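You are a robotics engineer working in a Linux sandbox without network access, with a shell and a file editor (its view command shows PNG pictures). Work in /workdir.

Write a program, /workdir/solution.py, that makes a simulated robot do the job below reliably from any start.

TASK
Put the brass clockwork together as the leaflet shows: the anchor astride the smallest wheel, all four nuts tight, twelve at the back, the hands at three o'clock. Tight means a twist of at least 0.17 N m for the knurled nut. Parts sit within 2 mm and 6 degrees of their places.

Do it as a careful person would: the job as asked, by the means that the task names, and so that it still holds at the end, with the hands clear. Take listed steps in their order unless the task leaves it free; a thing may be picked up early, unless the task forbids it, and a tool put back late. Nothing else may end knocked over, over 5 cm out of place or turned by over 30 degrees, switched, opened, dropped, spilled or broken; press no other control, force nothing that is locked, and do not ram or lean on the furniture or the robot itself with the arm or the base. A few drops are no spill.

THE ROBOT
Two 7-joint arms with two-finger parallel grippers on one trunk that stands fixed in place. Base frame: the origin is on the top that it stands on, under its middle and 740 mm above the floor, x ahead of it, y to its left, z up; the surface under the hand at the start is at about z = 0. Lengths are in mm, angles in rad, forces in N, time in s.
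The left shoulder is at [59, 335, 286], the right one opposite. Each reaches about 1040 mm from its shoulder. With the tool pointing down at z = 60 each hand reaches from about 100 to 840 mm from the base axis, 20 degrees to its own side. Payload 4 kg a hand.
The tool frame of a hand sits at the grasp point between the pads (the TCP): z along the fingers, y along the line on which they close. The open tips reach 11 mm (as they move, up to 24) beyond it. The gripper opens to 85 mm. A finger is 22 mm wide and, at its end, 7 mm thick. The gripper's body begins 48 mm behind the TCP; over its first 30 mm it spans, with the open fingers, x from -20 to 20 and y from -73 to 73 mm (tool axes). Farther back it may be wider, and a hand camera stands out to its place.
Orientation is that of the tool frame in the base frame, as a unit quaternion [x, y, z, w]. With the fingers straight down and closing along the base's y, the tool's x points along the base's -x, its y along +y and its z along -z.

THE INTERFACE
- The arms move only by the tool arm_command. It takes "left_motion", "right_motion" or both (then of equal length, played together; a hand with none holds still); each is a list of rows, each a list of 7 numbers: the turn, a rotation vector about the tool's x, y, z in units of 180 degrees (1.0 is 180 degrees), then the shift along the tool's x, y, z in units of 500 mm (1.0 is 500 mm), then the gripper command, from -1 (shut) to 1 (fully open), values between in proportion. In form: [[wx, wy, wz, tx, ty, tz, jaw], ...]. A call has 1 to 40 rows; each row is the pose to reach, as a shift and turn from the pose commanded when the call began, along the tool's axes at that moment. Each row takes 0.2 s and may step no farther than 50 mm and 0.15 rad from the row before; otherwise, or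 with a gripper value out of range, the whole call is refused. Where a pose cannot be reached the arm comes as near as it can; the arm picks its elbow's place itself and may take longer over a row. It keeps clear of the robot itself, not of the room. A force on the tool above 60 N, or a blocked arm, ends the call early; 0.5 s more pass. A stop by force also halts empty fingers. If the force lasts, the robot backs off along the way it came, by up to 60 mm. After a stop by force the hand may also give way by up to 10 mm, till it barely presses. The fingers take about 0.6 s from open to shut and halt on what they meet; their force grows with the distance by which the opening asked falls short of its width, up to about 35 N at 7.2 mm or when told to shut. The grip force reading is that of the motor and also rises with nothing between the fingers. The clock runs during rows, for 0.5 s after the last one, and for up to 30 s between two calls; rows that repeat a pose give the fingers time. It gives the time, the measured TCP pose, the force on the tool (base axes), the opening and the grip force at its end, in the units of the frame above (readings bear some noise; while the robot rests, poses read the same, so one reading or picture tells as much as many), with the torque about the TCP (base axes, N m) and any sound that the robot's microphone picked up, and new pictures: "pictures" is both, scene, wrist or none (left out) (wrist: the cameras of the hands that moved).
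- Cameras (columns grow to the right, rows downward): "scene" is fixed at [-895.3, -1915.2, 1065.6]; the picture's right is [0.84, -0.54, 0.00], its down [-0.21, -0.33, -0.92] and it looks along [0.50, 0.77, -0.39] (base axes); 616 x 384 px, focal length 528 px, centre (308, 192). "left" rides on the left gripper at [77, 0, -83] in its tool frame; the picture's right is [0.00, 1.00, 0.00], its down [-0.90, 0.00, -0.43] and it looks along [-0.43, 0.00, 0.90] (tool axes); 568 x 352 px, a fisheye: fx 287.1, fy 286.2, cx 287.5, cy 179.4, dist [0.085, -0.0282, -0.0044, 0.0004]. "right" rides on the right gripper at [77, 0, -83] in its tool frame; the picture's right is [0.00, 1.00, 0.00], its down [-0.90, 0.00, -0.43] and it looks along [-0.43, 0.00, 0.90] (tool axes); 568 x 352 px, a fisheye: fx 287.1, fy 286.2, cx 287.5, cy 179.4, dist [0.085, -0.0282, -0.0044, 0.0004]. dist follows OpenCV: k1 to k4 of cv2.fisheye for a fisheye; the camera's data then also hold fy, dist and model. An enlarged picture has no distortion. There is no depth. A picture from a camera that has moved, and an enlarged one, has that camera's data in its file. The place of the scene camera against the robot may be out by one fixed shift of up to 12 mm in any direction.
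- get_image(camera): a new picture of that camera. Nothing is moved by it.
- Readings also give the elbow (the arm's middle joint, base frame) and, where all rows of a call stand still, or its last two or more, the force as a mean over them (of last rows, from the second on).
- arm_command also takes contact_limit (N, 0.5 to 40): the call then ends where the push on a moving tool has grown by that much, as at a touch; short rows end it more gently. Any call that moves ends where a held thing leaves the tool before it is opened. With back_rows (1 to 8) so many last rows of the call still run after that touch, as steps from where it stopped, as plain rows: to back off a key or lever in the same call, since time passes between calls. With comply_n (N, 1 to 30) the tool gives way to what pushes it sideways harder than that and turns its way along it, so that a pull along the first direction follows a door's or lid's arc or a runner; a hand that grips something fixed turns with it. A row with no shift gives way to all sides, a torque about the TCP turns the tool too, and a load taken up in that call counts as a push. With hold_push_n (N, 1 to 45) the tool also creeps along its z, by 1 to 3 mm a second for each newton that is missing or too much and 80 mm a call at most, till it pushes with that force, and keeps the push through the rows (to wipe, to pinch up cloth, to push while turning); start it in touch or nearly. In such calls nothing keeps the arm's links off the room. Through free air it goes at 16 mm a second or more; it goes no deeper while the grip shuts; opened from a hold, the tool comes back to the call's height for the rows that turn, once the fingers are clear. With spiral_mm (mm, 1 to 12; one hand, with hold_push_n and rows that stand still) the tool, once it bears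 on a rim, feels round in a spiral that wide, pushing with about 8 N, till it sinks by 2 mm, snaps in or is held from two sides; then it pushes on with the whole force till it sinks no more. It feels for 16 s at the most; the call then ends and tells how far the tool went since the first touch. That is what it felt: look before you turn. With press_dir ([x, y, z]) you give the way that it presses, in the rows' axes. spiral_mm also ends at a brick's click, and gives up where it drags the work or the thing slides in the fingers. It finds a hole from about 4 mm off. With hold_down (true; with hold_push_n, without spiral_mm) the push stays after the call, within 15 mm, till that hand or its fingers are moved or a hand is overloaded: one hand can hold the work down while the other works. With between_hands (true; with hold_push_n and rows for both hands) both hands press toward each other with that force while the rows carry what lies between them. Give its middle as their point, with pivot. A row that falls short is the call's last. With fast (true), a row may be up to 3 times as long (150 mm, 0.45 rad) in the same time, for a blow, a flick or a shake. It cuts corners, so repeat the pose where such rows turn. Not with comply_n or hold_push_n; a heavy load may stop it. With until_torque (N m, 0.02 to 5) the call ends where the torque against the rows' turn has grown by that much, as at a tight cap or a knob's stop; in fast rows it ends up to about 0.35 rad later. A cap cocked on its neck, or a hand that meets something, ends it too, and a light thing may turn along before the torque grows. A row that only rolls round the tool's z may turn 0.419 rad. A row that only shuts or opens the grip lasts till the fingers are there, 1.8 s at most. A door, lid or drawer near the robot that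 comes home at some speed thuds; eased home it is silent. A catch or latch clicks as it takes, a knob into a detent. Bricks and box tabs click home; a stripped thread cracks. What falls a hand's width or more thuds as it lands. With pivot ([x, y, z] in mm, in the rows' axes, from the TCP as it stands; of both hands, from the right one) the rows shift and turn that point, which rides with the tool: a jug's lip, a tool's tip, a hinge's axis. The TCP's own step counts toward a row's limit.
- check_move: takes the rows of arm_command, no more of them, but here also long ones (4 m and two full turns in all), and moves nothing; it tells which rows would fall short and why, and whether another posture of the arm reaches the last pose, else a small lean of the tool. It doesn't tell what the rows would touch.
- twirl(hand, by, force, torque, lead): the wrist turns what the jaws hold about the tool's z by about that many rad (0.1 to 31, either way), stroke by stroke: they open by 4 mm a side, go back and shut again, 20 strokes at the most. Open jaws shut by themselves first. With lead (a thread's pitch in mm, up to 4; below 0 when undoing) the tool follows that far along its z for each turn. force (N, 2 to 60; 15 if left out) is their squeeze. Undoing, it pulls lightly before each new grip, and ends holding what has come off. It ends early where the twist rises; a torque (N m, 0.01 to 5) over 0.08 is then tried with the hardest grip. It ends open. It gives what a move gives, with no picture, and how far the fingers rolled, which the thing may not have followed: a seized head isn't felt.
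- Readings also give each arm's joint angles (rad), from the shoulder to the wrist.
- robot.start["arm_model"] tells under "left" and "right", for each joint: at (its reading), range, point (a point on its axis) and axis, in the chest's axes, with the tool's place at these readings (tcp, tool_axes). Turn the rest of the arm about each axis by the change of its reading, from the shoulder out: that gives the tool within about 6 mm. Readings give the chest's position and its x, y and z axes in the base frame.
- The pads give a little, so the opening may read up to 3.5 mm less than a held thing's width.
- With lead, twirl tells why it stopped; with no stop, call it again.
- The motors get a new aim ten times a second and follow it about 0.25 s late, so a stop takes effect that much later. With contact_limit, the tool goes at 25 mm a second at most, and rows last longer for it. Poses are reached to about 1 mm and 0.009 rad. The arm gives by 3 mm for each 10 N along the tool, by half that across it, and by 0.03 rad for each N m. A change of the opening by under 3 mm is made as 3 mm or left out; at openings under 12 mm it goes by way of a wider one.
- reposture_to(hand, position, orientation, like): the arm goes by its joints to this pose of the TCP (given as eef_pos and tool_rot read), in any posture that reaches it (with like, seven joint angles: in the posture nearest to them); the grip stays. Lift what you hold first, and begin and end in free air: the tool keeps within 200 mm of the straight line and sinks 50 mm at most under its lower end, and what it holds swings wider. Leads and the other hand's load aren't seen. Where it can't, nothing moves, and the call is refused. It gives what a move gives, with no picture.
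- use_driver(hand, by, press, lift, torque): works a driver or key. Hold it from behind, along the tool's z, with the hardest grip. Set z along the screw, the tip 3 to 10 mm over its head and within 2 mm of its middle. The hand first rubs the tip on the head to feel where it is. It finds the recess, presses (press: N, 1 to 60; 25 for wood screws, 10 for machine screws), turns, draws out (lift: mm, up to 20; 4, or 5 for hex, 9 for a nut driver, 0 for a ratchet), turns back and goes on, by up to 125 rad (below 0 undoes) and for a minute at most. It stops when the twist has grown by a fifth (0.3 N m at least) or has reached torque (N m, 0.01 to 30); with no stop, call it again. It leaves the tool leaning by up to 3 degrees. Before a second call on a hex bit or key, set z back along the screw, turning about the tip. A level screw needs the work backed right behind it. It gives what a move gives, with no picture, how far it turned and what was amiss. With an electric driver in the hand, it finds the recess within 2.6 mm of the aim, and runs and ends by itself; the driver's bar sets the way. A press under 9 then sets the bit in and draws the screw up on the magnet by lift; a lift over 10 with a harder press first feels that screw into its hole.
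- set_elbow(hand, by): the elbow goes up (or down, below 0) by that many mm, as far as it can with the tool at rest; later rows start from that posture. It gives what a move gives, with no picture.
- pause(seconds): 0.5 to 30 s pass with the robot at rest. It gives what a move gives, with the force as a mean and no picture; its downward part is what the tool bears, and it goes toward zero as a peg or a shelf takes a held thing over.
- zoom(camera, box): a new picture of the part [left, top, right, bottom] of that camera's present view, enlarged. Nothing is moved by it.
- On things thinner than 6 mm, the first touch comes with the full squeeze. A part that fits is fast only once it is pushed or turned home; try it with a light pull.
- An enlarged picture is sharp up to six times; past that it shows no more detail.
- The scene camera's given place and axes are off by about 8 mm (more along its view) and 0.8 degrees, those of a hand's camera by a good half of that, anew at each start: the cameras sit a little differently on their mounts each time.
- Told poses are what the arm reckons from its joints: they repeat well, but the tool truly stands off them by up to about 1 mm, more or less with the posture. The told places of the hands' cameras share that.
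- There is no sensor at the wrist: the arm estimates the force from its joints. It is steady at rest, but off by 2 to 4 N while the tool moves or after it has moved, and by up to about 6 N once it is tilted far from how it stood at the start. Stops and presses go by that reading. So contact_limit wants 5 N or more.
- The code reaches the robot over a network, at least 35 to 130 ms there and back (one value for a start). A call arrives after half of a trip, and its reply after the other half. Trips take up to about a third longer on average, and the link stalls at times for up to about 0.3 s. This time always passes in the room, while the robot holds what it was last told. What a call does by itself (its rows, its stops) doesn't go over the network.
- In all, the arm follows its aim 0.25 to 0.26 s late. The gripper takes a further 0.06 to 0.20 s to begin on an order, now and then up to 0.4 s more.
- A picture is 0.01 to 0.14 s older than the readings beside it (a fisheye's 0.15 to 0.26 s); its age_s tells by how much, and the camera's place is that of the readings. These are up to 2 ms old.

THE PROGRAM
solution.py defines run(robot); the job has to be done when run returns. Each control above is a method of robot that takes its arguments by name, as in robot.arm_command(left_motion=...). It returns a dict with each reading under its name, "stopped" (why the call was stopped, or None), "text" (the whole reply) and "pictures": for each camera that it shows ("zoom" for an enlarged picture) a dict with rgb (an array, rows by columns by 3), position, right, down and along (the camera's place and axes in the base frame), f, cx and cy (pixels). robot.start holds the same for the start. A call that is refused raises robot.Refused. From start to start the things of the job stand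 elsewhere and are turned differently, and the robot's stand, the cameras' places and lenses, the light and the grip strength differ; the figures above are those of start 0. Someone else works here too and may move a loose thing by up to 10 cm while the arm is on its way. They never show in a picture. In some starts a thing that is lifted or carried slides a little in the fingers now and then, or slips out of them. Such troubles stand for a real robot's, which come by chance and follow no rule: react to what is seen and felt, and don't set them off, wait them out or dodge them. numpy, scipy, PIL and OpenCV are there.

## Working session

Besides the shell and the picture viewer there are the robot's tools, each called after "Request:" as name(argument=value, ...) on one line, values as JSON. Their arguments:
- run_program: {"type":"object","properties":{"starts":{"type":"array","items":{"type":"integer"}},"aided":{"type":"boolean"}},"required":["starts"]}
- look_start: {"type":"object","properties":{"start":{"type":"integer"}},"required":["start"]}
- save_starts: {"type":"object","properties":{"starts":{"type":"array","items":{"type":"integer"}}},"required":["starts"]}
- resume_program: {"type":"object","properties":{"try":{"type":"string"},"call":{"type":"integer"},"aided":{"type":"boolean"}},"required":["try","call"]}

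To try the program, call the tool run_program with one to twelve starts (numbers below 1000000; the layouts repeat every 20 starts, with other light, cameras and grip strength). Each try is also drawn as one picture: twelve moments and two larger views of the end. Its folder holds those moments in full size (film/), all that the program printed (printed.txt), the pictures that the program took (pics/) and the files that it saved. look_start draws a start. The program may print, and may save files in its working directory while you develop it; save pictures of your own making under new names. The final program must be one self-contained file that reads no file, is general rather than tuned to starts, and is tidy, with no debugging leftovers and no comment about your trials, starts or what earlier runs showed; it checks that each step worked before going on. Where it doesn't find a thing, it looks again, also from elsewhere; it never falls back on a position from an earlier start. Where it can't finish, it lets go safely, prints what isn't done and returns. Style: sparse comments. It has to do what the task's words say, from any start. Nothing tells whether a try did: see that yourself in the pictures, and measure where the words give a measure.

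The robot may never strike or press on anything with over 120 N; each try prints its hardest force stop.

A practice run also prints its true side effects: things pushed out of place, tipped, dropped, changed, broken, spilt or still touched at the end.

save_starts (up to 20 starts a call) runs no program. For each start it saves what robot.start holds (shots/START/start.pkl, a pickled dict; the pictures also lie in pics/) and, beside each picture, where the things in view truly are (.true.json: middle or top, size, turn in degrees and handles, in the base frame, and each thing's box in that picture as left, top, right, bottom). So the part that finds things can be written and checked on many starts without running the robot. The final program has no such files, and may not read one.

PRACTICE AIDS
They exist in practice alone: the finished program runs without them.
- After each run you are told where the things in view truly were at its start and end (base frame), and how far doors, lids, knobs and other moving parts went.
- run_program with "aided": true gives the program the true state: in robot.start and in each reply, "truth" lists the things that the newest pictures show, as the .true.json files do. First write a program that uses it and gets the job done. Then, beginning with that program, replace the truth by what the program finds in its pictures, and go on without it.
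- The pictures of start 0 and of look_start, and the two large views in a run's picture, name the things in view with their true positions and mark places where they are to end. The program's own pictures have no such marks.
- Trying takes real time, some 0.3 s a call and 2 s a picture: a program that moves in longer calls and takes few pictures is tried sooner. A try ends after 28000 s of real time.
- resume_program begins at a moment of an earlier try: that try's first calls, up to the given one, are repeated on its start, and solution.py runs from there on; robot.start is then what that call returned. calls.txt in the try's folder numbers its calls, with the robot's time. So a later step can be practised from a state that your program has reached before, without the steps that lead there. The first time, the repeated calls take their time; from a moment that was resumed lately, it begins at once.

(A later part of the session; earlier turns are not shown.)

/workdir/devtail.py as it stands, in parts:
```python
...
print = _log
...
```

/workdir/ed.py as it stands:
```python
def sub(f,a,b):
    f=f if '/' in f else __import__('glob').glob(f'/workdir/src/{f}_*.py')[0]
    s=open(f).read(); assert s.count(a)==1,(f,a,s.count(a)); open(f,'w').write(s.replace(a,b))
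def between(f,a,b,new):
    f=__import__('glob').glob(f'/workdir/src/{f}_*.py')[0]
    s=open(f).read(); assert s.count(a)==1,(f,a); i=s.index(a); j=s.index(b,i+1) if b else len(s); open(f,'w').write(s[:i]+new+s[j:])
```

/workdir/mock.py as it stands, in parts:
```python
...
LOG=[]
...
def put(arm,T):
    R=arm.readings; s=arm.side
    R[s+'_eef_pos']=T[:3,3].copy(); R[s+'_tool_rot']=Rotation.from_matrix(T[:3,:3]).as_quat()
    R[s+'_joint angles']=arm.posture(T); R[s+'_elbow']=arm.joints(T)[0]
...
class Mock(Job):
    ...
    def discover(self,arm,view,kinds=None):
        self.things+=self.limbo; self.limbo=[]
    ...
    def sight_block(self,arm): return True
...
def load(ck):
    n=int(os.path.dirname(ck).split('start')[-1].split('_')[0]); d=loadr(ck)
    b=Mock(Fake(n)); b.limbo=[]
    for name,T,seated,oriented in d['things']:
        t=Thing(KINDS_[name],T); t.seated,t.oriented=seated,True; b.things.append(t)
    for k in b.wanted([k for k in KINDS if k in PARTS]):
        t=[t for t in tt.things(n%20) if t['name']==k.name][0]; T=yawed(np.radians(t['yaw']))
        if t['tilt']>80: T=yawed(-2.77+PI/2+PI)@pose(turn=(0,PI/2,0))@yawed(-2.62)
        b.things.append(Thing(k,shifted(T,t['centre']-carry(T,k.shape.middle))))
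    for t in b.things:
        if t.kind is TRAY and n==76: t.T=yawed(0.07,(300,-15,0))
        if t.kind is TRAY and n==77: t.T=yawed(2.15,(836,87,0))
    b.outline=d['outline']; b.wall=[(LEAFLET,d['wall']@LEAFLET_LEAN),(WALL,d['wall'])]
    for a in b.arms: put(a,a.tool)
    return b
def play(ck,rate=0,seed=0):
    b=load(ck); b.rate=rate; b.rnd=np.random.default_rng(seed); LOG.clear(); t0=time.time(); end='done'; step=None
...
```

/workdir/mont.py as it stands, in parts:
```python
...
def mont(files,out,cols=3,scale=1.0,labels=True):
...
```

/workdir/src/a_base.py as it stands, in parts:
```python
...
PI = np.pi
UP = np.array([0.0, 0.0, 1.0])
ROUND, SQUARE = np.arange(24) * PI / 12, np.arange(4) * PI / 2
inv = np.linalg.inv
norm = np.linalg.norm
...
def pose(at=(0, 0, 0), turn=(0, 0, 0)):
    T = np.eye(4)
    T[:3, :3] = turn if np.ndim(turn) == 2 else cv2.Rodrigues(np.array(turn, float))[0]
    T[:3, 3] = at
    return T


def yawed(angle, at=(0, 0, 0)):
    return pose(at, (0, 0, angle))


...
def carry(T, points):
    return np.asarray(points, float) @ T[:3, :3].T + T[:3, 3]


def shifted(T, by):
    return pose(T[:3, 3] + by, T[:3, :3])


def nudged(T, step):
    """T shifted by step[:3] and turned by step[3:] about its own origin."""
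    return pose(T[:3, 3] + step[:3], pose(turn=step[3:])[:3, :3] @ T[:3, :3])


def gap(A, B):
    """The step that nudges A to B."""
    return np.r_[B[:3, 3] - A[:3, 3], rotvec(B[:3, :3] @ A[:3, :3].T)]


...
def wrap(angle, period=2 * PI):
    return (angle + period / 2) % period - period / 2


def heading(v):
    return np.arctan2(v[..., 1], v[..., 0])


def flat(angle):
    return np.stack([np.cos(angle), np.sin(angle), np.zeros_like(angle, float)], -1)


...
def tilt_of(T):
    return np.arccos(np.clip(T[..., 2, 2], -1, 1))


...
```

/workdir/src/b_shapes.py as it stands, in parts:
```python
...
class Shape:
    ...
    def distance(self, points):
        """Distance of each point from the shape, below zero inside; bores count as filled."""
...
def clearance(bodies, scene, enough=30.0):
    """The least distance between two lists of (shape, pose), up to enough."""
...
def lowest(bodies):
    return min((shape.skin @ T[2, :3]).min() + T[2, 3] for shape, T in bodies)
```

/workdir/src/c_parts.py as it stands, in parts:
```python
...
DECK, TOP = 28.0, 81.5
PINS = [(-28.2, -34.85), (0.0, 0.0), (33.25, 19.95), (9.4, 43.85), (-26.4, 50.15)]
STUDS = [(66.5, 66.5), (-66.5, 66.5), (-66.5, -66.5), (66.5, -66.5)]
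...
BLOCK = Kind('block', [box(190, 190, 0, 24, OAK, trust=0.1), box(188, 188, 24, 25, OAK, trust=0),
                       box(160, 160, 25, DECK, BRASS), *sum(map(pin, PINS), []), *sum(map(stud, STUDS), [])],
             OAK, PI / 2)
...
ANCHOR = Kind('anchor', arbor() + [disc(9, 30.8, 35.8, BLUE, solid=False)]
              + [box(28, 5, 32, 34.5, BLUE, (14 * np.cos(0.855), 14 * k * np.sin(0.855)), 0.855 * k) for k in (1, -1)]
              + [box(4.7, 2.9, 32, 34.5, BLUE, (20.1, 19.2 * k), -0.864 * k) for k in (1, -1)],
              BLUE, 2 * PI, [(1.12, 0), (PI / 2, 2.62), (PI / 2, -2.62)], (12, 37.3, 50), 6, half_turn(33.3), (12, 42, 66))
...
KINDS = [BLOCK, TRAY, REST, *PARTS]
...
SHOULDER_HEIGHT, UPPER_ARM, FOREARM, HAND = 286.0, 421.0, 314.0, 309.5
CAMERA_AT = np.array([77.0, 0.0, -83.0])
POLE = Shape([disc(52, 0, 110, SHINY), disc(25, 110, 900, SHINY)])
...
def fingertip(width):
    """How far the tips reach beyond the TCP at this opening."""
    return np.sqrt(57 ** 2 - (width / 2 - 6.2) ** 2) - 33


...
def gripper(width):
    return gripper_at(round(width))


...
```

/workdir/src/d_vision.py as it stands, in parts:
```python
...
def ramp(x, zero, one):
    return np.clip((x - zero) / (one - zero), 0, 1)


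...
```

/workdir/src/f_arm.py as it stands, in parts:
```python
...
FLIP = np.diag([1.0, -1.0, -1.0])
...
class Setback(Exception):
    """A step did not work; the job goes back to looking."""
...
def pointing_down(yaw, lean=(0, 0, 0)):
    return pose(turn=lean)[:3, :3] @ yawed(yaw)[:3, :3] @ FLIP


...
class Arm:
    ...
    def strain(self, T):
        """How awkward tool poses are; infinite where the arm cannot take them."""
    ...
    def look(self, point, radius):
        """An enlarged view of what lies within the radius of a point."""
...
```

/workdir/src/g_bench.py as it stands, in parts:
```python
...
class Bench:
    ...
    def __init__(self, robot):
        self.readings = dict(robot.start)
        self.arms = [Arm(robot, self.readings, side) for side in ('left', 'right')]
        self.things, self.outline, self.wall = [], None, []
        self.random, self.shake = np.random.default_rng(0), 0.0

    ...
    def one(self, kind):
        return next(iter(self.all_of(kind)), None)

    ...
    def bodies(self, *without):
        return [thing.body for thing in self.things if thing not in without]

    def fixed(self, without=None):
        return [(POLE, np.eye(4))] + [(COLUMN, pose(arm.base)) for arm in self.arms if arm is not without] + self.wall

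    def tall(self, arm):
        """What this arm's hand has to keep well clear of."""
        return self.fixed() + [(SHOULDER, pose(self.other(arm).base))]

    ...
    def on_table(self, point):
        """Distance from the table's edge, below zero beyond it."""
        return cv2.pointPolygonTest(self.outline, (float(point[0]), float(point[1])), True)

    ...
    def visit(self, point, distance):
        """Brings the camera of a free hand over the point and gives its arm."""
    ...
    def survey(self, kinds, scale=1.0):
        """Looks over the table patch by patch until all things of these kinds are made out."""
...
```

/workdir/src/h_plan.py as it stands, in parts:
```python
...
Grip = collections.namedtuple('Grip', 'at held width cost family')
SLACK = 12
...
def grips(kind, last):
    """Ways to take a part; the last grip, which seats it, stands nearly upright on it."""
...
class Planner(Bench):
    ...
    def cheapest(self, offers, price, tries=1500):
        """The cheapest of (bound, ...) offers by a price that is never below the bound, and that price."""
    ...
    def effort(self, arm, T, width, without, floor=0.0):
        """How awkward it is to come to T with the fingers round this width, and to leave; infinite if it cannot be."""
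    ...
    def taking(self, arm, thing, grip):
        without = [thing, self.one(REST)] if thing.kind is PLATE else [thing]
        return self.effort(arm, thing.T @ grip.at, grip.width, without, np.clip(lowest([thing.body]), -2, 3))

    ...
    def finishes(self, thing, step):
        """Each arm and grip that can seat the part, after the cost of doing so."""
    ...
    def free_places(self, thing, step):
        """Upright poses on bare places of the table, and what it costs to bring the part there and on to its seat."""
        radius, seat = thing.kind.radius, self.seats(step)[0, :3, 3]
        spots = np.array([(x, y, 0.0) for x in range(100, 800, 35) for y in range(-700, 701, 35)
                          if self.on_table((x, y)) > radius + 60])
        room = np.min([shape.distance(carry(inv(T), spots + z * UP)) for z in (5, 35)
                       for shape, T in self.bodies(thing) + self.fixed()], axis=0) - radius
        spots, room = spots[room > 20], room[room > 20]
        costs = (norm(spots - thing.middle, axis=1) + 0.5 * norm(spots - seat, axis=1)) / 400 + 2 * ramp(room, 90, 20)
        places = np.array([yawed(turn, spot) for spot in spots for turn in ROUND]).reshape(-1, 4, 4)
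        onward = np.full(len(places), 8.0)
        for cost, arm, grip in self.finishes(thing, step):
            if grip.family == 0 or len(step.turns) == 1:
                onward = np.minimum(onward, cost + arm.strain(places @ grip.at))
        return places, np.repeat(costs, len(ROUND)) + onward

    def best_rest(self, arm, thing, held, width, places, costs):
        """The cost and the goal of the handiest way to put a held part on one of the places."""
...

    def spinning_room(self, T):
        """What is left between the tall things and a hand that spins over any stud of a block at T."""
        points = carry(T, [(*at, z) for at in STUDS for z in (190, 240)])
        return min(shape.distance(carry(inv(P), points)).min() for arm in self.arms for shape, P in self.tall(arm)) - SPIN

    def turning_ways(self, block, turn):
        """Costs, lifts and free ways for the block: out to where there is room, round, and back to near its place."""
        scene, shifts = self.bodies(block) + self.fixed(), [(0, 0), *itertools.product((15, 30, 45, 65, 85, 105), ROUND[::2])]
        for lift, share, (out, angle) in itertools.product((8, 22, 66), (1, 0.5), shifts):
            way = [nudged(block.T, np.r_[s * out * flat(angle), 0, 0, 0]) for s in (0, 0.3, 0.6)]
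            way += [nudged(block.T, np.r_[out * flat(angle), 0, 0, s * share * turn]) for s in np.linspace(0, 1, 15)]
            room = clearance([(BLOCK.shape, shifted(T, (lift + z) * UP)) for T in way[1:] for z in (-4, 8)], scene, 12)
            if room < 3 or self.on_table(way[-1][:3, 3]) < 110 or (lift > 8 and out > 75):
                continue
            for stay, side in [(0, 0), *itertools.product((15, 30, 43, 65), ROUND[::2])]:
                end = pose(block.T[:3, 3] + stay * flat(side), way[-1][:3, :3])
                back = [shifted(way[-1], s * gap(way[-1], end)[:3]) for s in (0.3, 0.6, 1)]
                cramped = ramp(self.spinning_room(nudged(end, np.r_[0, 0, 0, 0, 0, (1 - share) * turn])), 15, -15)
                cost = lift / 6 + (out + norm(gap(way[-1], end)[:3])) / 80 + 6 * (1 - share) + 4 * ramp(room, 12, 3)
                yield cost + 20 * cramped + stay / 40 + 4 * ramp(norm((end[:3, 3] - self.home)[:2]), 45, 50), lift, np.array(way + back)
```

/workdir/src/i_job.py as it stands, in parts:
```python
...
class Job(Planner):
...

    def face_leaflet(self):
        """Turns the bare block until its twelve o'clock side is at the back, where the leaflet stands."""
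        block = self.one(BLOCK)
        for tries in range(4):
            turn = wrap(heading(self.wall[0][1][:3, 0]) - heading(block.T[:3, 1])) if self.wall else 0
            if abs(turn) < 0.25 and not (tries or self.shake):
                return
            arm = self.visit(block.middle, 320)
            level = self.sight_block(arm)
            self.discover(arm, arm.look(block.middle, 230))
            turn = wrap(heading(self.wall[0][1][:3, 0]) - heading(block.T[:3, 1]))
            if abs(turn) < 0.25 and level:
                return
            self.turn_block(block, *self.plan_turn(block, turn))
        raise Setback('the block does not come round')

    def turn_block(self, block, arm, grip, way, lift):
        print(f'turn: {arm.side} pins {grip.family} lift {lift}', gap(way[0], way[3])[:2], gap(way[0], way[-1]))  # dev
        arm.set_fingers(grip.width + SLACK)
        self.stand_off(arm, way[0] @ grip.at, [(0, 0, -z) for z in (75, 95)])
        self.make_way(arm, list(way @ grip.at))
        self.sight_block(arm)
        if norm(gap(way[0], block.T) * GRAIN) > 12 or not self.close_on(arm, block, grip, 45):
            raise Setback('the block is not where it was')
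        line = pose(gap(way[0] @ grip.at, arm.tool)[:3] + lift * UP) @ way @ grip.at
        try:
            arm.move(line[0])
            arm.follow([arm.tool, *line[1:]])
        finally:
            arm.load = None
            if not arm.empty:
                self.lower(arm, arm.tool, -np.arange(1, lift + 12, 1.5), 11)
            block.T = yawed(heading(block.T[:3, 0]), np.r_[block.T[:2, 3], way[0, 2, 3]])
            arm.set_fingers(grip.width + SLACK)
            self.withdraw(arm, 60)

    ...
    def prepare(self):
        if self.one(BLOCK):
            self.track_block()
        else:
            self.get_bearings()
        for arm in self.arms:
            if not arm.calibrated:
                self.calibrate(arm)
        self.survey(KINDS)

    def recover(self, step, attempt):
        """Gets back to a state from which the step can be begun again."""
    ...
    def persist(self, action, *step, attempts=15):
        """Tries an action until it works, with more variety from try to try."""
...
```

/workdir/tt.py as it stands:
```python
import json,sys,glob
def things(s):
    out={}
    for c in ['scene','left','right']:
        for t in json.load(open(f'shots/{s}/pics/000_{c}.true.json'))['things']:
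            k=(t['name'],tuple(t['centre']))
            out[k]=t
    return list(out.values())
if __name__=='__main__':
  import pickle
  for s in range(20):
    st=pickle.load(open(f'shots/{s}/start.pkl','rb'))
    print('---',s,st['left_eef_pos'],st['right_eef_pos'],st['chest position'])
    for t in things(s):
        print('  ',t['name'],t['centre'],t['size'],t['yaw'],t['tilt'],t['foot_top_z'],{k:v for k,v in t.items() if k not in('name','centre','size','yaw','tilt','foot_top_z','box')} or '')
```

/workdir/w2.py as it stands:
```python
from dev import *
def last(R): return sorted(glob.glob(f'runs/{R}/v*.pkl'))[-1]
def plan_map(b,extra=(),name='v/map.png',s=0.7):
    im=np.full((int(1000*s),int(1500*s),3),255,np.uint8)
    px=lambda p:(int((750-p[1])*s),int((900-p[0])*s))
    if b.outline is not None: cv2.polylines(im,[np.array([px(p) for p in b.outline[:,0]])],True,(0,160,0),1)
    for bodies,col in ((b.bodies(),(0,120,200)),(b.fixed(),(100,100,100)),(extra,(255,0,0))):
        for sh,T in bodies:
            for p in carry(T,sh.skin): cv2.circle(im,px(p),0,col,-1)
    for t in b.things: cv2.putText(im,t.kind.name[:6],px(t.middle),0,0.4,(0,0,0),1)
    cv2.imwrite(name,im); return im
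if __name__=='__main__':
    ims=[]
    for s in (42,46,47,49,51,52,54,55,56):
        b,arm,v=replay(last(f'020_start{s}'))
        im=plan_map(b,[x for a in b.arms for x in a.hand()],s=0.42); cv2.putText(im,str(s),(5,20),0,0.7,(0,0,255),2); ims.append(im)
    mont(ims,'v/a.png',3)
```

```bash
cd /workdir && python - <<'E'
from ed import *
between('h','    def spinning_room(self',None,'''    def spinning_room(self, T):
        """What is left between the tall things and a hand that spins over any stud of a block at T."""
        points = carry(T, [(*at, z) for at in STUDS for z in (190, 240)])
        return min(shape.distance(carry(inv(P), points)).min() for arm in self.arms for shape, P in self.tall(arm)) - SPIN

    def turning_ways(self, block, turn):
        """Costs, lifts and free ways for the block: out to where there is room, round, and back to near its place."""
        scene, shifts = self.bodies(block) + self.fixed(), [(0, 0), *itertools.product((15, 30, 43, 60, 75, 105), ROUND[::2])]
        for lift, share, (out, angle) in itertools.product((8, 22, 66), (1, 0.5), shifts):
            way = [nudged(block.T, np.r_[s * out * flat(angle), 0, 0, 0]) for s in (0, 0.3, 0.6)]
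            way += [nudged(block.T, np.r_[out * flat(angle), 0, 0, s * share * turn]) for s in np.linspace(0, 1, 15)]
            room = clearance([(BLOCK.shape, shifted(T, (lift + z) * UP)) for T in way[1:] for z in (-4, 8)], scene, 12)
            if room < 3 or self.on_table(way[-1][:3, 3]) < 110 or (lift > 8 and out > 75):
                continue
            for stay in {0, min(out, 43), out}:
                back = [shifted(way[-1], s * (stay - out) * flat(angle)) for s in (0.3, 0.6, 1)]
                left = clearance([(BLOCK.shape, T) for T in back], scene)
                if left > 4:
                    cost = lift / 6 + out / 50 + 6 * (1 - share) + 4 * ramp(room, 12, 3) + 2 * ramp(left, 30, 4)
                    cost += 20 * ramp(self.spinning_room(back[-1] @ yawed((1 - share) * turn)), 8, -22)
                    yield cost + 4 * ramp(norm((back[-1][:3, 3] - self.home)[:2]), 45, 50), lift, np.array(way + back)

    def plan_turn(self, block, turn):
        """An arm, its grip across two pins, the block's way round and its lift."""
        pairs, offers = [], []
        for k, roll in itertools.product((0, 2, 3, 4), (PI / 2, -PI / 2)):
            across = np.r_[PINS[k], 0]
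            width = norm(across) + 5.2
            T = pose(across / 2 + (DECK + 9 + fingertip(width)) * UP, pointing_down(heading(across) + roll))
            if clearance([(gripper(width + SLACK), T)], [(BLOCK.shape, np.eye(4))], 5) > 3:
                pairs.append(Grip(T, T, width, (62 - width) / 8, k))
        for cost, lift, way in self.turning_ways(block, turn):
            tops = carry(way[-1], [(*at, TOP) for at in STUDS + PINS])
            reach = np.min([arm.strain([pose(top, pointing_down(heading(top - arm.base))) for top in tops])
                            for arm in self.arms], axis=0)
            for arm, grip in itertools.product(self.arms, pairs):
                total = cost + 2 * min(reach.max(), 5) + grip.cost
                offers.append((total + arm.strain(way @ grip.at).max(), arm, grip, way, lift, total))
        choice = self.cheapest(offers, lambda arm, grip, way, lift, total: total + max(
            self.effort(arm, T @ grip.at, grip.width, [block]) for T in way[::4]))[1]
        if choice is None:
            raise Setback('there is no room to turn the block')
        return choice[:4]
''')
sub('c',"CAMERA_AT = np.array([77.0, 0.0, -83.0])","CAMERA_AT, SPIN = np.array([77.0, 0.0, -83.0]), 98.0")
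between('i','    def face_leaflet(self','    def turn_block(','''    def face_leaflet(self):
        """Turns the bare block until its twelve o'clock side is at the back, where the leaflet stands."""
        block = self.one(BLOCK)

        def turn():
            return wrap(heading(self.wall[0][1][:3, 0]) - heading(block.T[:3, 1])) if self.wall else 0

        for tries in range(4):
            if abs(turn()) < 0.25 and self.spinning_room(block.T) > 0 and not (tries or self.shake):
                return
            arm = self.visit(block.middle, 320)
            level = self.sight_block(arm)
            self.discover(arm, arm.look(block.middle, 230))
            if abs(turn()) < 0.25 and level and (self.spinning_room(block.T) > 0 or tries == 3):
                return
            self.turn_block(block, *self.plan_turn(block, turn()))
        raise Setback('the block does not come round')

''')
sub('i',"        self.survey(KINDS)\n","        self.survey(KINDS)\n        self.home = self.one(BLOCK).middle\n")
sub('g',"self.things, self.outline, self.wall = [], None, []","self.things, self.outline, self.wall, self.home = [], None, [], None")
sub('h','''        for cost, arm, grip in self.finishes(thing, step):
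            if grip.family == 0 or len(step.turns) == 1:
                onward = np.minimum(onward, cost + arm.strain(places @ grip.at))
''','''        families = {}
        for cost, arm, grip in self.finishes(thing, step):
            if families.setdefault(arm, grip.family) == grip.family or len(step.turns) == 1:
                onward = np.minimum(onward, cost + arm.strain(places @ grip.at))
''')
sub('./mock.py',"    for a in b.arms: put(a,a.tool)\n","    for a in b.arms: put(a,a.tool)\n    b.home=b.one(BLOCK).middle\n")
sub('./devtail.py',"    return b\n_send","    b.home = b.one(BLOCK).middle\n    return b\n_send")
E
for s in 102 105 106 108 110 113 114 117 107 116 115 103; do mkdir -p cks/start$s; cp runs/027_start$s/ck_S.pkl cks/start$s/; done
cat > q9.py <<'E'
from mock import *
from w2 import plan_map
import builtins
P=builtins.print
ims=[]
for ck in sys.argv[1:]:
    b=load(f'cks/start{ck}/ck_S.pkl'); LOG.clear(); t0=time.time(); T0=b.one(BLOCK).T.copy(); r0=b.spinning_room(T0)
    try: b.persist(b.face_leaflet,attempts=2)
    except Setback as e: P(e)
    P(ck,int(ck)%20,'room %.0f -> %.0f'%(r0,b.spinning_room(b.one(BLOCK).T)),gap(T0,b.one(BLOCK).T),'cpu %.0f'%(time.time()-t0),[l[:90] for l in LOG if l.startswith(('turn','Setb'))])
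    ims.append(plan_map(b,[(BLOCK.shape,T0)],s=0.6))
mont(ims[:4],'v/a.png',2)
E
python q9.py 107 116 67 76 60 61 102 103 64 105 106 108 69 110 71 92 113 114 115 117 78 79
```

```text
107 7 room -20 -> 7 [25.98 15.    0.   -0.    0.    1.53] cpu 6 ['turn: right pins 4 lift 66 [25.98 15.  ] [25.98 15.    0.   -0.    0.    1.53]']
116 16 room -64 -> 7 [64.95 37.5   0.    0.   -0.    1.72] cpu 9 ['turn: left pins 4 lift 22 [64.95 37.5 ] [64.95 37.5   0.   -0.    0.    1.72]']
67 7 room -20 -> 6 [25.98 15.    0.   -0.    0.    1.52] cpu 6 ['turn: right pins 4 lift 66 [25.98 15.  ] [25.98 15.    0.    0.   -0.    1.52]']
76 16 room -64 -> 7 [64.95 37.5   0.    0.    0.    1.72] cpu 9 ['turn: left pins 4 lift 22 [64.95 37.5 ] [64.95 37.5   0.    0.    0.    1.72]']
60 0 room 136 -> 136 [0. 0. 0. 0. 0. 0.] cpu 0 []
61 1 room 88 -> 88 [0. 0. 0. 0. 0. 0.] cpu 0 []
102 2 room 101 -> 101 [-0.   -0.    0.   -0.    0.   -3.08] cpu 10 ['turn: right pins 4 lift 8 [-37.24 -21.5 ] [-0.    0.    0.   -0.    0.   -3.08]']
103 3 room 127 -> 127 [0. 0. 0. 0. 0. 0.] cpu 0 []
64 4 room 127 -> 127 [0. 0. 0. 0. 0. 0.] cpu 0 []
105 5 room 112 -> 112 [0. 0. 0. 0. 0. 0.] cpu 0 []
106 6 room 257 -> 256 [ 0.    0.    0.   -0.   -0.   -3.12] cpu 8 ['turn: left pins 4 lift 8 [-12.99   7.5 ] [ 0.    0.    0.    0.   -0.   -3.12]']
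108 8 room 76 -> 73 [-0.   -0.    0.   -0.   -0.    3.06] cpu 10 ['turn: right pins 4 lift 8 [-25.98 -15.  ] [ 0.    0.    0.   -0.   -0.    3.06]']
69 9 room 156 -> 156 [0. 0. 0. 0. 0. 0.] cpu 0 []
110 10 room 101 -> 101 [0. 0. 0. 0. 0. 0.] cpu 0 []
71 11 room 70 -> 74 [-0.    0.    0.    0.    0.    1.65] cpu 9 ['turn: right pins 4 lift 22 [0. 0.] [0.   0.   0.   0.   0.   1.65]']
92 12 room 244 -> 257 [ 0.   -0.    0.    0.    0.    1.08] cpu 10 ['turn: left pins 4 lift 8 [0. 0.] [ 0.    0.    0.   -0.   -0.    1.08]']
113 13 room 93 -> 93 [0. 0. 0. 0. 0. 0.] cpu 0 []Traceback (most recent call last):
  File "/workdir/q9.py", line 7, in <module>
    b=load(f'cks/start{ck}/ck_S.pkl'); LOG.clear(); t0=time.time(); T0=b.one(BLOCK).T.copy(); r0=b.spinning_room(T0)
  File "/workdir/mock.py", line 74, in load
    t=[t for t in tt.things(n%20) if t['name']==k.name][0]; T=yawed(np.radians(t['yaw']))
      ~~~~~~~~~~~~~~~~~~~~~~~~~~~~~~~~~~~~~~~~~~~~~~~~~^^^
IndexError: list index out of range
```

```bash
cd /workdir && sed -i "s/        t=\[t for t in tt.things(n%20) if t\['name'\]==k.name\]\[0\]; T=/        t=[t for t in tt.things(n%20) if k.name in t['name']][0]; T=/" mock.py; awk '/checkpoint 4 /{f=1} f' runs/027_start107/log.txt | grep -v '\[v[0-9]' | cut -c1-150 | head -70; python -c "
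import tt
print([t for t in tt.things(7) if t['name']=='anchor'])"
```

```text
 421.8   707 == checkpoint 4 after call 185
 421.8   709 plan anchor: direct inf relay 13.5
 428.9   719 anchor: share 0.80 presence 0.72 tilt 1.569 moved [-0.24 -0.33 -0.55 15.94 -1.2  -1.77]
 428.9   721 plan anchor: direct inf relay 23.3
 443.4   738 anchor: share 0.76 presence 0.74 tilt 1.583 moved [  0.06   0.13   0.26 -13.59  -6.11   7.34]
 443.4   739 plan anchor: direct inf relay 13.5
 447.6   747 anchor: share 0.79 presence 0.72 tilt 1.569 moved [-0.48  0.03 -0.43 13.92  5.6  -1.6 ]
 447.6   748 plan anchor: direct inf relay 23.3
 450.6   754 anchor: share 0.79 presence 0.73 tilt 1.583 moved [  0.     0.06   0.15 -13.65  -5.72   6.84]
 450.6   755 plan anchor: direct inf relay 13.5
 453.6   760 anchor: share 0.80 presence 0.71 tilt 1.568 moved [-0.15  0.4   0.07 13.9   6.39 -1.67]
 453.6   762 plan anchor: direct inf relay 23.3
 456.4   767 anchor: share 0.80 presence 0.74 tilt 1.584 moved [ -0.09   0.06  -0.   -14.8   -5.52   6.57]
 456.4   768 plan anchor: direct inf relay 13.5
 456.4   768 Setback: the anchor gives no steady grip
 459.3   773 plan anchor: direct inf relay 13.8
 461.9   778 anchor: share 0.79 presence 0.73 tilt 1.568 moved [-0.24  0.43  0.22 14.67  5.44 -2.14]
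 461.9   782 plan anchor: direct inf relay 24.3
 464.9   787 anchor: share 0.77 presence 0.71 tilt 1.585 moved [  0.14   0.23   0.07 -14.68  -7.09   9.97]
 464.9   790 plan anchor: direct inf relay 13.8
 468.0   796 anchor: share 0.80 presence 0.72 tilt 1.568 moved [-0.28  0.33 -0.09 14.13  7.95 -2.88]
 468.0   797 plan anchor: direct inf relay 24.2
 471.1   803 anchor: share 0.79 presence 0.71 tilt 1.584 moved [  0.03   0.27  -0.13 -14.12  -7.01   6.85]
 471.1   804 plan anchor: direct inf relay 14.3
 474.0   810 anchor: share 0.79 presence 0.70 tilt 1.568 moved [-0.18  0.34 -0.17 14.67  6.58 -2.23]
 474.0   812 plan anchor: direct inf relay inf
 474.0   812 Setback: no grip on the anchor
 485.8   825 flip test 0.66 0.52
 485.8   825 anchor: share 0.66 presence 0.81 tilt 1.576 moved [-0.11 -0.53 -2.24 -5.99 -5.05 -2.44]
 485.8   827 plan anchor: direct inf relay inf
 485.8   827 Setback: no grip on the anchor
 491.9   834 anchor: share 0.76 presence 0.81 tilt 1.585 moved [ 0.49  0.41  0.91 -8.26 -4.42  6.28]
 491.9   835 plan anchor: direct inf relay inf
 491.9   835 Setback: no grip on the anchor
 499.2   844 flip test 0.65 0.42
 499.2   844 anchor: share 0.65 presence 0.80 tilt 1.565 moved [ 0.07  0.93 -0.23 23.25 -1.33 -5.94]
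 499.2   845 plan anchor: direct inf relay inf
 499.2   845 Setback: no grip on the anchor
 502.2   851 flip test 0.67 0.41
 502.2   851 anchor: share 0.67 presence 0.82 tilt 1.566 moved [ 0.27  0.43  0.15  1.5  -3.41 -9.62]
 502.2   852 plan anchor: direct inf relay inf
 502.2   852 Setback: no grip on the anchor
 508.7   860 flip test 0.57 0.44
 508.7   860 anchor: share 0.57 presence 0.82 tilt 1.575 moved [ -0.74  -0.36   0.25 -43.36  60.74  14.39]
 508.7   861 plan anchor: direct inf relay inf
 508.7   861 Setback: no grip on the anchor
 515.0   869 flip test 0.65 0.50
 515.0   869 anchor: share 0.65 presence 0.83 tilt 1.572 moved [  0.91   0.73  -0.68  30.6  -52.04  -1.59]
 515.0   870 plan anchor: direct inf relay inf
 515.0   870 Setback: no grip on the anchor
 522.6   880 flip test 0.67 0.44
 522.6   880 anchor: share 0.67 presence 0.84 tilt 1.571 moved [ 0.28  0.07  0.31 -4.96 11.92 10.89]
 522.6   882 plan anchor: direct inf relay inf
 522.6   882 Setback: no grip on the anchor
 526.5   888 anchor: share 0.77 presence 0.80 tilt 1.561 moved [-0.01  0.13 -0.32 11.09 -0.75 -6.66]
 526.5   890 plan anchor: direct inf relay inf
 526.5   890 Setback: no grip on the anchor
 531.4   897 flip test 0.64 0.57
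 531.4   897 anchor: share 0.64 presence 0.82 tilt 1.577 moved [  0.11  -0.23  -0.56 -11.78 -10.95   1.54]
 531.4   898 plan anchor: direct inf relay inf
 531.4   898 Setback: no grip on the anchor
 535.0   904 flip test 0.68 0.53
 535.0   904 anchor: share 0.68 presence 0.80 tilt 1.565 moved [ 0.25  0.5   0.65  8.46  9.38 -8.16]
 535.0   905 plan anchor: direct inf relay inf
 535.0   905 Setback: no grip on the anchor
 538.8   912 flip test 0.58 0.44
 538.8   912 anchor: share 0.58 presence 0.82 tilt 1.568 moved [ -0.61  -0.31   0.44 -29.36  48.11  12.65]
 538.8   913 plan anchor: direct inf relay inf
 538.8   913 Setback: no grip on the anchor
 541.6   918 flip test 0.57 0.45
[{'name': 'anchor', 'centre': [187.0, 481.0, 11.0], 'size': [26.0, 45.0, 50.0], 'yaw': 28.0, 'tilt': 90, 'foot_top_z': [-11.0, 34.0]}]
```

```bash
cd /workdir && awk '/checkpoint 4 /{f=1} f' runs/027_start113/log.txt | grep -v '\[v[0-9]' | cut -c1-150 | head -70; cat w1.py
```

```text
 310.8   554 == checkpoint 4 after call 151
 310.8   555 plan anchor: direct inf relay 3.1
 317.5   565 anchor: share 0.81 presence 0.88 tilt 0.000 moved [ 0.31  0.28  0.87  0.09 -0.23 -0.65]
 320.3   568 anchor: share 0.80 presence 0.83 tilt 0.000 moved [ 0.46  0.08  0.83  0.    0.   -1.51]
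 320.3   568 grip: left last False lean 0.45 tool 0.45
 325.6   574 gripped 10.5 30.6 [-2.6, 1.7, 1.9] [-0.38  0.42  0.48 -0.   -0.    0.01]
 330.2   584 anchor in hand: share 0.69 0.85 moved [-0.38  0.01  0.63  8.38 -3.65 -9.78]
 334.8   591 lowered True [ 0.48 -0.27  1.67 -0.    0.   -0.  ] [2.0, 0.8, -0.4]
 337.9   595 plan anchor: direct 1.0 relay inf
 342.4   603 anchor: share 0.88 presence 0.92 tilt 0.000 moved [-0.06  0.1  -0.62  2.57 -1.41 -0.18]
 345.0   606 anchor: share 0.74 presence 0.84 tilt 0.000 moved [ 0.41 -0.05  1.33 -0.   -0.   -0.  ]
 345.0   607 grip: left last True lean 0.00 tool 0.00
 350.8   613 gripped 10.5 31.0 [1.1, 1.9, 0.5] [ 0.05 -0.52  0.09  0.   -0.   -0.01]
 352.0   616 Setback: the anchor left the fingers
 353.8   621 plan anchor: direct inf relay 20.3
 359.3   630 anchor: share 0.77 presence 0.79 tilt 1.573 moved [ 0.43  0.3   0.31 -1.55  0.18 -1.53]
 361.5   634 anchor: share 0.79 presence 0.81 tilt 1.568 moved [ 0.15  0.16  0.23 -3.64  4.54  0.65]
 361.5   634 grip: left last False lean 1.94 tool 0.37
 367.0   640 gripped 12.0 31.2 [0.8, 0.8, 0.8] [ 0.51 -0.6  -0.53 -0.01 -0.    0.01]
 371.9   648 Setback: the anchor left the fingers
 669.9  1064 Setback: the anchor is nowhere in sight
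 749.5  1179 flip test 0.38 0.40
 749.5  1179 anchor: share 0.38 presence 0.73 tilt 2.138 moved [  0.74   0.69  -1.06 -15.13   4.69 -21.69]
 760.0  1193 Setback: the anchor is not where it was
 843.3  1294 flip test 0.13 0.18
 843.3  1294 anchor: share 0.13 presence 0.44 tilt 1.065 moved [ 4.73 -0.7  -3.71 56.27  1.09 98.65]
 850.6  1303 Setback: the anchor is not where it was
 882.8  1342 anchor: share 0.79 presence 0.90 tilt 2.334 moved [   1.37   -2.55    0.47   68.55 -104.59 -163.42]
 882.8  1348 plan anchor: direct inf relay 18.1
 901.6  1363 anchor: share 0.86 presence 0.91 tilt 2.340 moved [-0.21 -0.25  0.34  8.63  3.44 -8.13]
 903.9  1365 anchor: share 0.78 presence 0.89 tilt 2.332 moved [ 0.95 -0.18  0.6  -3.56 10.1   6.71]
 903.9  1365 grip: left last False lean 1.94 tool 0.96
 909.5  1370 gripped 10.5 30.6 [1.4, 0.9, -1.4] [-0.22  0.07  0.29  0.01 -0.   -0.  ]
 922.4  1390 anchor in hand: share 0.73 0.73 moved [ 0.39 -0.3   0.54 -0.41  0.03 -0.37]
 927.3  1396 lowered True [ 0.14  0.31 -0.4   0.   -0.   -0.01] [-1.5, -2.4, 1.5]
1027.9  1507 flip test 0.44 0.25
1027.9  1507 anchor: share 0.44 presence 0.83 tilt 1.699 moved [-1.77  0.12 -3.21 22.75 22.15 33.02]
1035.7  1518 Setback: the anchor is not where it was
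1097.9  1567 flip test 0.57 0.37
1097.9  1567 anchor: share 0.57 presence 0.85 tilt 1.563 moved [-1.09 -0.85 -0.38 -3.58 17.31  7.86]
1097.9  1569 plan anchor: direct inf relay 13.9
1105.0  1574 flip test 0.60 0.41
1105.0  1574 anchor: share 0.60 presence 0.79 tilt 1.566 moved [  0.13  -0.07   0.64 -44.54  54.59   1.51]
1105.0  1575 plan anchor: direct inf relay 17.3
1114.4  1581 flip test 0.51 0.51
1114.4  1581 anchor: share 0.51 presence 0.70 tilt 1.556 moved [ -0.08  -0.42   0.75 -65.61  59.24  -2.97]
1114.4  1581 grip: left last False lean 1.79 tool 0.24
1120.1  1585 gripped 11.1 30.2 [0.8, -0.5, 1.7] [-0.44 -0.44 -1.26 -0.    0.    0.  ]
1125.0  1592 anchor in hand: share 0.35 0.81 moved [ -0.32  -0.57  -0.63 -97.09 -38.3    8.35]
1129.7  1595 lowered True [0.02 0.04 1.44 0.   0.   0.01] [-1.6, 2.3, -0.6]
1168.6  1628 flip test 0.68 0.42
1168.6  1628 anchor: share 0.68 presence 0.89 tilt 1.572 moved [-2.25 -1.24 -1.26 -3.2  11.19 -0.92]
1168.6  1629 plan anchor: direct inf relay 16.3
1175.2  1634 anchor: share 0.80 presence 0.78 tilt 1.582 moved [ 0.05  0.48  1.38 13.46 -2.39  0.96]
1177.4  1636 anchor: share 0.75 presence 0.74 tilt 1.571 moved [  0.04   1.21   1.96 -14.23   2.4   -0.49]
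1177.4  1636 grip: left last False lean 1.79 tool 0.22
1182.7  1639 gripped 12.0 30.8 [-1.0, 1.1, 0.5] [-0.34 -0.22  0.6  -0.    0.    0.  ]
1187.5  1648 anchor in hand: share 0.39 0.47 moved [-0.45 -0.76  0.81 38.19  1.38  5.56]
1194.2  1654 lowered True [-0.47  0.09  0.44 -0.    0.01 -0.  ] [-2.6, 1.0, 0.2]
1203.9  1663 flip test 0.61 0.52
1203.9  1663 anchor: share 0.61 presence 0.92 tilt 1.560 moved [ -0.3   -0.79  -1.07 -22.46  -8.56  12.36]
1203.9  1664 plan anchor: direct inf relay 13.2
1209.4  1669 anchor: share 0.81 presence 0.82 tilt 1.562 moved [ 0.31 -0.45  1.3  17.1  -2.05 -5.5 ]
1211.7  1672 anchor: share 0.74 presence 0.69 tilt 1.558 moved [ 0.49 -0.28  1.58 -1.29 -3.8  -1.14]
1211.7  1672 grip: left last False lean 1.35 tool 0.21
1217.2  1675 gripped 6.0 29.6 [0.4, -0.5, 11.4] [ 0.02  0.09 -3.92 -0.01  0.    0.  ]
1219.9  1677 missed [-0.38 -0.41 -5.22 -0.    0.    0.  ]
1226.1  1683 Setback: the anchor is not where the fingers went
1229.1  1686 flip test 0.63 0.47
1229.1  1686 anchor: share 0.63 presence 0.95 tilt 1.582 moved [ -0.13  -0.85   0.06 -33.1   23.53  -9.85]
from dev import *
import sys
R=sys.argv[1]; ims=[]
for n in sys.argv[2:]:
    b,arm,v=replay(f'runs/{R}/v{int(n):03d}.pkl')
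    im=cv2.resize(bgrv(v),(420,420)); cv2.putText(im,f'{n} {v.who}',(4,14),0,0.5,(0,0,255),1); ims.append(im)
mont(ims,'v/a.png',min(4,len(ims)))
```

```bash
cd /workdir && cat > q10.py <<'E'
from mock import *
import builtins
P=builtins.print
b=load('runs/027_start107/ck_4.pkl'); step=b.steps[4]; thing=b.one(ANCHOR)
P(thing.T.round(2), lowest([thing.body]))
places=b.free_places(thing,step); P('least',places[1].min())
seen={}
for g in grips(ANCHOR,False):
    T=thing.T@g.at; lo=lowest([(gripper(g.width),T)])
    if lo<-1 or T[2,2]>-0.5: continue
    lean=tilt_of(g.held@pose(turn=FLIP))
    for arm in b.arms:
        t=b.taking(arm,thing,g)
        if (arm,g.family) not in seen:
            c,goal=b.best_rest(arm,thing,g.held,g.width,*places); seen[arm,g.family]=(round(c,1),None if goal is None else round(tilt_of(goal),2))
        if np.isfinite(arm.strain(T)): P(arm.side,g.family,'lean %.2f tool %.2f low %.1f take %.1f cost %.1f'%(lean,tilt_of(T@pose(turn=FLIP)),lo,t,g.cost),seen[arm,g.family],'camera up' if g.held[2,0]>0 else 'camera down')
E
python q10.py | head -70
```

```text
[[  0.44   0.76  -0.48 196.73]
 [  0.25   0.41   0.88 456.37]
 [  0.86  -0.5   -0.01   5.6 ]
 [  0.     0.     0.     1.  ]] -0.9147531180388881
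least 1.6982421639882084
left 110 lean 1.35 tool 0.23 low 0.4 take 0.1 cost 5.0 (np.float64(8.4), np.float64(0.9)) camera up
right 154 lean 2.54 tool 0.96 low 0.8 take inf cost 9.8 (np.float64(13.9), np.float64(1.3)) camera up
right 155 lean 2.54 tool 0.96 low 0.9 take inf cost 10.0 (np.float64(14.7), np.float64(1.3)) camera up
right 170 lean 2.39 tool 0.81 low 0.9 take inf cost 9.1 (np.float64(14.9), np.float64(1.1)) camera up
right 171 lean 2.39 tool 0.81 low 1.0 take inf cost 9.5 (np.float64(14.5), np.float64(1.1)) camera up
right 186 lean 2.24 tool 0.66 low 0.9 take inf cost 8.3 (np.float64(15.0), np.float64(0.9)) camera up
right 187 lean 2.24 tool 0.66 low 1.0 take inf cost 8.8 (np.float64(16.5), np.float64(0.9)) camera up
right 194 lean 2.24 tool 0.66 low 0.9 take inf cost 9.8 (np.float64(14.9), np.float64(1.3)) camera down
right 195 lean 2.24 tool 0.66 low 1.0 take inf cost 10.3 (inf, None) camera down
right 202 lean 2.09 tool 0.51 low 0.9 take inf cost 8.1 (np.float64(11.5), np.float64(0.9)) camera up
right 203 lean 2.09 tool 0.51 low 1.0 take inf cost 8.9 (np.float64(11.8), np.float64(0.9)) camera up
right 210 lean 2.09 tool 0.51 low 0.9 take inf cost 9.6 (np.float64(12.6), np.float64(1.3)) camera down
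right 211 lean 2.09 tool 0.51 low 1.0 take inf cost 10.2 (np.float64(13.0), np.float64(1.3)) camera down
right 219 lean 1.94 tool 0.36 low 1.0 take inf cost 9.3 (np.float64(11.8), np.float64(0.9)) camera up
right 227 lean 1.94 tool 0.36 low 1.0 take inf cost 9.2 (np.float64(11.2), np.float64(1.1)) camera down
```

```bash
cd /workdir && for f in runs/02[4-7]*/log.txt; do grep -v '\[v[0-9]' $f | awk -v F=$f '/grip: .* last False/ && $9>0.95 {print F, $0; n=6; next} n>0 && /plan|Setback/ {print "      ", $0; n=0}' ; done | cut -c1-130 | head -70
```

```text
runs/024_start60/log.txt  391.8   592 grip: left last False lean 0.60 tool 0.60
        410.1   613 plan anchor: direct 2.6 relay inf
runs/024_start60/log.txt  586.1   818 grip: right last False lean 0.60 tool 0.60
        605.8   837 plan pillar: direct 0.0 relay inf
runs/024_start61/log.txt  436.6   576 grip: right last False lean 0.45 tool 0.45
        455.8   593 plan pillar: direct 0.0 relay inf
runs/024_start63/log.txt  309.5   441 grip: left last False lean 0.30 tool 0.30
        318.8   450 Setback: the anchor left the fingers
runs/024_start63/log.txt  328.6   464 grip: left last False lean 0.30 tool 0.30
        348.6   483 plan anchor: direct 1.5 relay inf
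runs/024_start69/log.txt  186.1   281 grip: right last False lean 0.60 tool 0.60
        209.3   307 plan centre wheel: direct 0.2 relay inf
runs/024_start69/log.txt  283.9   401 grip: left last False lean 0.45 tool 0.45
        304.6   423 plan escape wheel: direct 0.5 relay inf
runs/024_start69/log.txt  355.6   481 grip: right last False lean 0.75 tool 0.75
        381.3   508 plan anchor: direct 1.1 relay inf
runs/024_start75/log.txt  272.3   397 grip: right last False lean 1.05 tool 0.42
        312.3   444 plan escape wheel: direct 1.3 relay inf
runs/024_start75/log.txt  375.7   524 grip: left last False lean 0.45 tool 0.45
        394.4   543 plan anchor: direct 1.1 relay inf
runs/024_start78/log.txt  184.5   289 grip: right last False lean 0.45 tool 0.45
        203.9   313 plan centre wheel: direct 1.1 relay inf
runs/024_start78/log.txt  344.1   492 grip: left last False lean 0.60 tool 0.60
        368.9   517 plan anchor: direct 0.9 relay inf
runs/024_start78/log.txt  515.4   684 grip: left last False lean 0.90 tool 0.67
        547.0   722 plan pillar: direct 1.6 relay inf
runs/024_start79/log.txt  267.8   422 grip: left last False lean 0.30 tool 0.65
        294.2   453 plan third wheel: direct 0.4 relay inf
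runs/024_start87/log.txt  414.6   527 grip: right last False lean 1.05 tool 0.39
        465.6   574 Setback: the third wheel is not where the fingers went
runs/024_start87/log.txt  491.4   601 grip: right last False lean 1.05 tool 0.38
        511.1   618 Setback: the third wheel is not where the fingers went
runs/024_start87/log.txt  551.8   658 grip: right last False lean 1.05 tool 0.38
        581.6   687 Setback: the third wheel is not where the fingers went
runs/024_start87/log.txt  748.7   840 grip: right last False lean 1.05 tool 0.38
        778.8   875 Setback: the third wheel is not where the fingers went
runs/024_start87/log.txt  854.3   962 grip: right last False lean 1.05 tool 0.38
        871.5   978 Setback: the third wheel is not where the fingers went
runs/024_start87/log.txt  900.2  1006 grip: right last False lean 1.05 tool 0.37
        928.2  1028 Setback: the third wheel is not where the fingers went
runs/024_start87/log.txt  974.0  1070 grip: right last False lean 1.05 tool 0.52
       1003.2  1091 Setback: the third wheel is not where the fingers went
runs/024_start87/log.txt 1032.3  1116 grip: right last False lean 1.05 tool 0.39
       1034.0  1117 Setback: the arm fell short
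runs/024_start87/log.txt 1154.3  1235 grip: right last False lean 1.05 tool 0.52
       1190.4  1264 Setback: the third wheel is not where the fingers went
runs/024_start87/log.txt 1291.0  1358 grip: right last False lean 1.05 tool 0.38
       1344.5  1405 Setback: the third wheel is not where the fingers went
runs/024_start91/log.txt  399.6   555 grip: left last False lean 0.45 tool 0.45
        418.0   574 plan anchor: direct 1.0 relay inf
runs/024_start92/log.txt  303.5   432 grip: right last False lean 0.45 tool 0.76
        326.9   454 plan centre wheel: direct 0.6 relay inf
runs/024_start92/log.txt  450.2   594 grip: left last False lean 0.60 tool 0.60
        470.4   613 plan anchor: direct 1.7 relay inf
runs/024_start96/log.txt 1520.4  1752 grip: right last False lean 0.00 tool 0.00
       1560.2  1795 plan pillar: direct 3.3 relay inf
runs/027_start102/log.txt 1324.0  2440 grip: right last False lean 0.60 tool 0.60
       1344.5  2464 plan nut: direct 2.3 relay inf
runs/027_start103/log.txt  308.4   517 grip: left last False lean 0.30 tool 0.30
        326.8   544 plan anchor: direct 1.0 relay inf
runs/027_start103/log.txt 1242.0  2346 grip: right last False lean 0.60 tool 0.60
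       1261.5  2367 plan nut: direct 2.2 relay inf
runs/027_start105/log.txt  297.4   509 grip: left last False lean 0.45 tool 0.45
        315.9   535 plan escape wheel: direct 2.7 relay inf
runs/027_start106/log.txt  272.8   468 grip: right last False lean 0.45 tool 0.45
        294.6   498 plan centre wheel: direct 0.4 relay inf
runs/027_start106/log.txt 1604.3  2998 grip: right last False lean 0.00 tool 0.00
       1622.2  3018 plan hour hand: direct 3.4 relay inf
runs/027_start106/log.txt 1683.9  3110 grip: right last False lean 0.75 tool 0.75
       1706.9  3136 plan minute hand: direct 3.0 relay inf
```

```bash
cd /workdir && for f in runs/027_start{116,102,105,114,117}/log.txt; do grep -v '\[v[0-9]' $f | awk -v F=$f '/grip: .* last False/ && $8>0.95 {print F, $0; n=1; next} n>0 && /lowered|plan|Setback|in hand/ {print "      ", $0} /plan|Setback/ {n=0}' ; done | cut -c1-130 | head -50; sed -i 's/if np.isfinite(arm.strain(T)): P/if 1.3<lean<1.9 or np.isfinite(t): P/' q10.py; python q10.py | tail -n +6| head -30
```

```text
runs/027_start116/log.txt 1260.2  1775 grip: right last False lean 1.05 tool 0.51
       1267.4  1780 Setback: the pillar left the fingers
runs/027_start116/log.txt 1284.2  1797 grip: right last False lean 1.05 tool 0.54
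       1307.1  1817 Setback: the pillar left the fingers
runs/027_start114/log.txt  505.9   803 grip: left last False lean 1.64 tool 0.63
        519.7   825 escape wheel in hand: share 0.61 0.69 moved [ -0.29  -0.16   0.08  80.64   2.6  -17.32]
        524.3   832 lowered True [-0.2  -0.38  1.73 -0.   -0.    0.  ] [-2.5, 0.7, 0.5]
        629.9   968 Setback: the escape wheel is not where it was
left 101 lean 1.35 tool 0.23 low 0.5 take inf cost 7.1 (np.float64(6.4), np.float64(0.9)) camera down
right 101 lean 1.35 tool 0.23 low 0.5 take inf cost 7.1 (np.float64(9.4), np.float64(0.9)) camera down
left 102 lean 1.35 tool 0.23 low 0.4 take inf cost 8.4 (np.float64(6.4), np.float64(0.9)) camera down
right 102 lean 1.35 tool 0.23 low 0.4 take inf cost 8.4 (np.float64(9.1), np.float64(0.9)) camera down
left 109 lean 1.35 tool 0.23 low 0.5 take inf cost 3.7 (np.float64(8.5), np.float64(0.9)) camera up
right 109 lean 1.35 tool 0.23 low 0.5 take inf cost 3.7 (np.float64(7.4), np.float64(0.0)) camera up
left 110 lean 1.35 tool 0.23 low 0.4 take 0.1 cost 5.0 (np.float64(8.4), np.float64(0.9)) camera up
right 110 lean 1.35 tool 0.23 low 0.4 take inf cost 5.0 (np.float64(7.3), np.float64(0.0)) camera up
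left 117 lean 1.50 tool 0.08 low 0.4 take inf cost 7.6 (np.float64(6.5), np.float64(0.9)) camera down
right 117 lean 1.50 tool 0.08 low 0.4 take inf cost 7.6 (np.float64(10.5), np.float64(0.9)) camera down
left 118 lean 1.50 tool 0.08 low 0.4 take inf cost 8.5 (np.float64(6.5), np.float64(0.9)) camera down
right 118 lean 1.50 tool 0.08 low 0.4 take inf cost 8.5 (np.float64(10.0), np.float64(0.9)) camera down
left 125 lean 1.50 tool 0.08 low 0.4 take inf cost 4.2 (np.float64(9.1), np.float64(0.9)) camera up
right 125 lean 1.50 tool 0.08 low 0.4 take inf cost 4.2 (np.float64(10.4), np.float64(0.0)) camera up
left 126 lean 1.50 tool 0.08 low 0.4 take inf cost 5.2 (np.float64(8.8), np.float64(0.0)) camera up
right 126 lean 1.50 tool 0.08 low 0.4 take inf cost 5.2 (np.float64(10.9), np.float64(0.0)) camera up
left 234 lean 1.79 tool 0.21 low 0.9 take inf cost 7.4 (np.float64(10.8), np.float64(0.9)) camera up
right 234 lean 1.79 tool 0.21 low 0.9 take inf cost 7.4 (np.float64(10.1), np.float64(0.9)) camera up
left 235 lean 1.79 tool 0.21 low 1.0 take inf cost 9.1 (np.float64(12.5), np.float64(0.9)) camera up
right 235 lean 1.79 tool 0.21 low 1.0 take inf cost 9.1 (np.float64(11.8), np.float64(0.9)) camera up
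left 242 lean 1.79 tool 0.21 low 0.9 take inf cost 7.4 (np.float64(6.8), np.float64(0.9)) camera down
right 242 lean 1.79 tool 0.21 low 0.9 take inf cost 7.4 (np.float64(9.6), np.float64(0.9)) camera down
left 243 lean 1.79 tool 0.21 low 1.0 take inf cost 8.9 (np.float64(8.4), np.float64(0.9)) camera down
right 243 lean 1.79 tool 0.21 low 1.0 take inf cost 8.9 (np.float64(11.3), np.float64(0.9)) camera down
left 250 lean 1.64 tool 0.06 low 1.0 take inf cost 7.4 (np.float64(10.3), np.float64(0.9)) camera up
right 250 lean 1.64 tool 0.06 low 1.0 take inf cost 7.4 (np.float64(9.7), np.float64(0.9)) camera up
left 251 lean 1.64 tool 0.06 low 1.0 take inf cost 9.4 (np.float64(12.3), np.float64(0.9)) camera up
right 251 lean 1.64 tool 0.06 low 1.0 take inf cost 9.4 (np.float64(11.6), np.float64(0.9)) camera up
left 258 lean 1.64 tool 0.06 low 1.0 take inf cost 7.4 (np.float64(6.6), np.float64(0.9)) camera down
right 258 lean 1.64 tool 0.06 low 1.0 take inf cost 7.4 (np.float64(9.7), np.float64(0.9)) camera down
```

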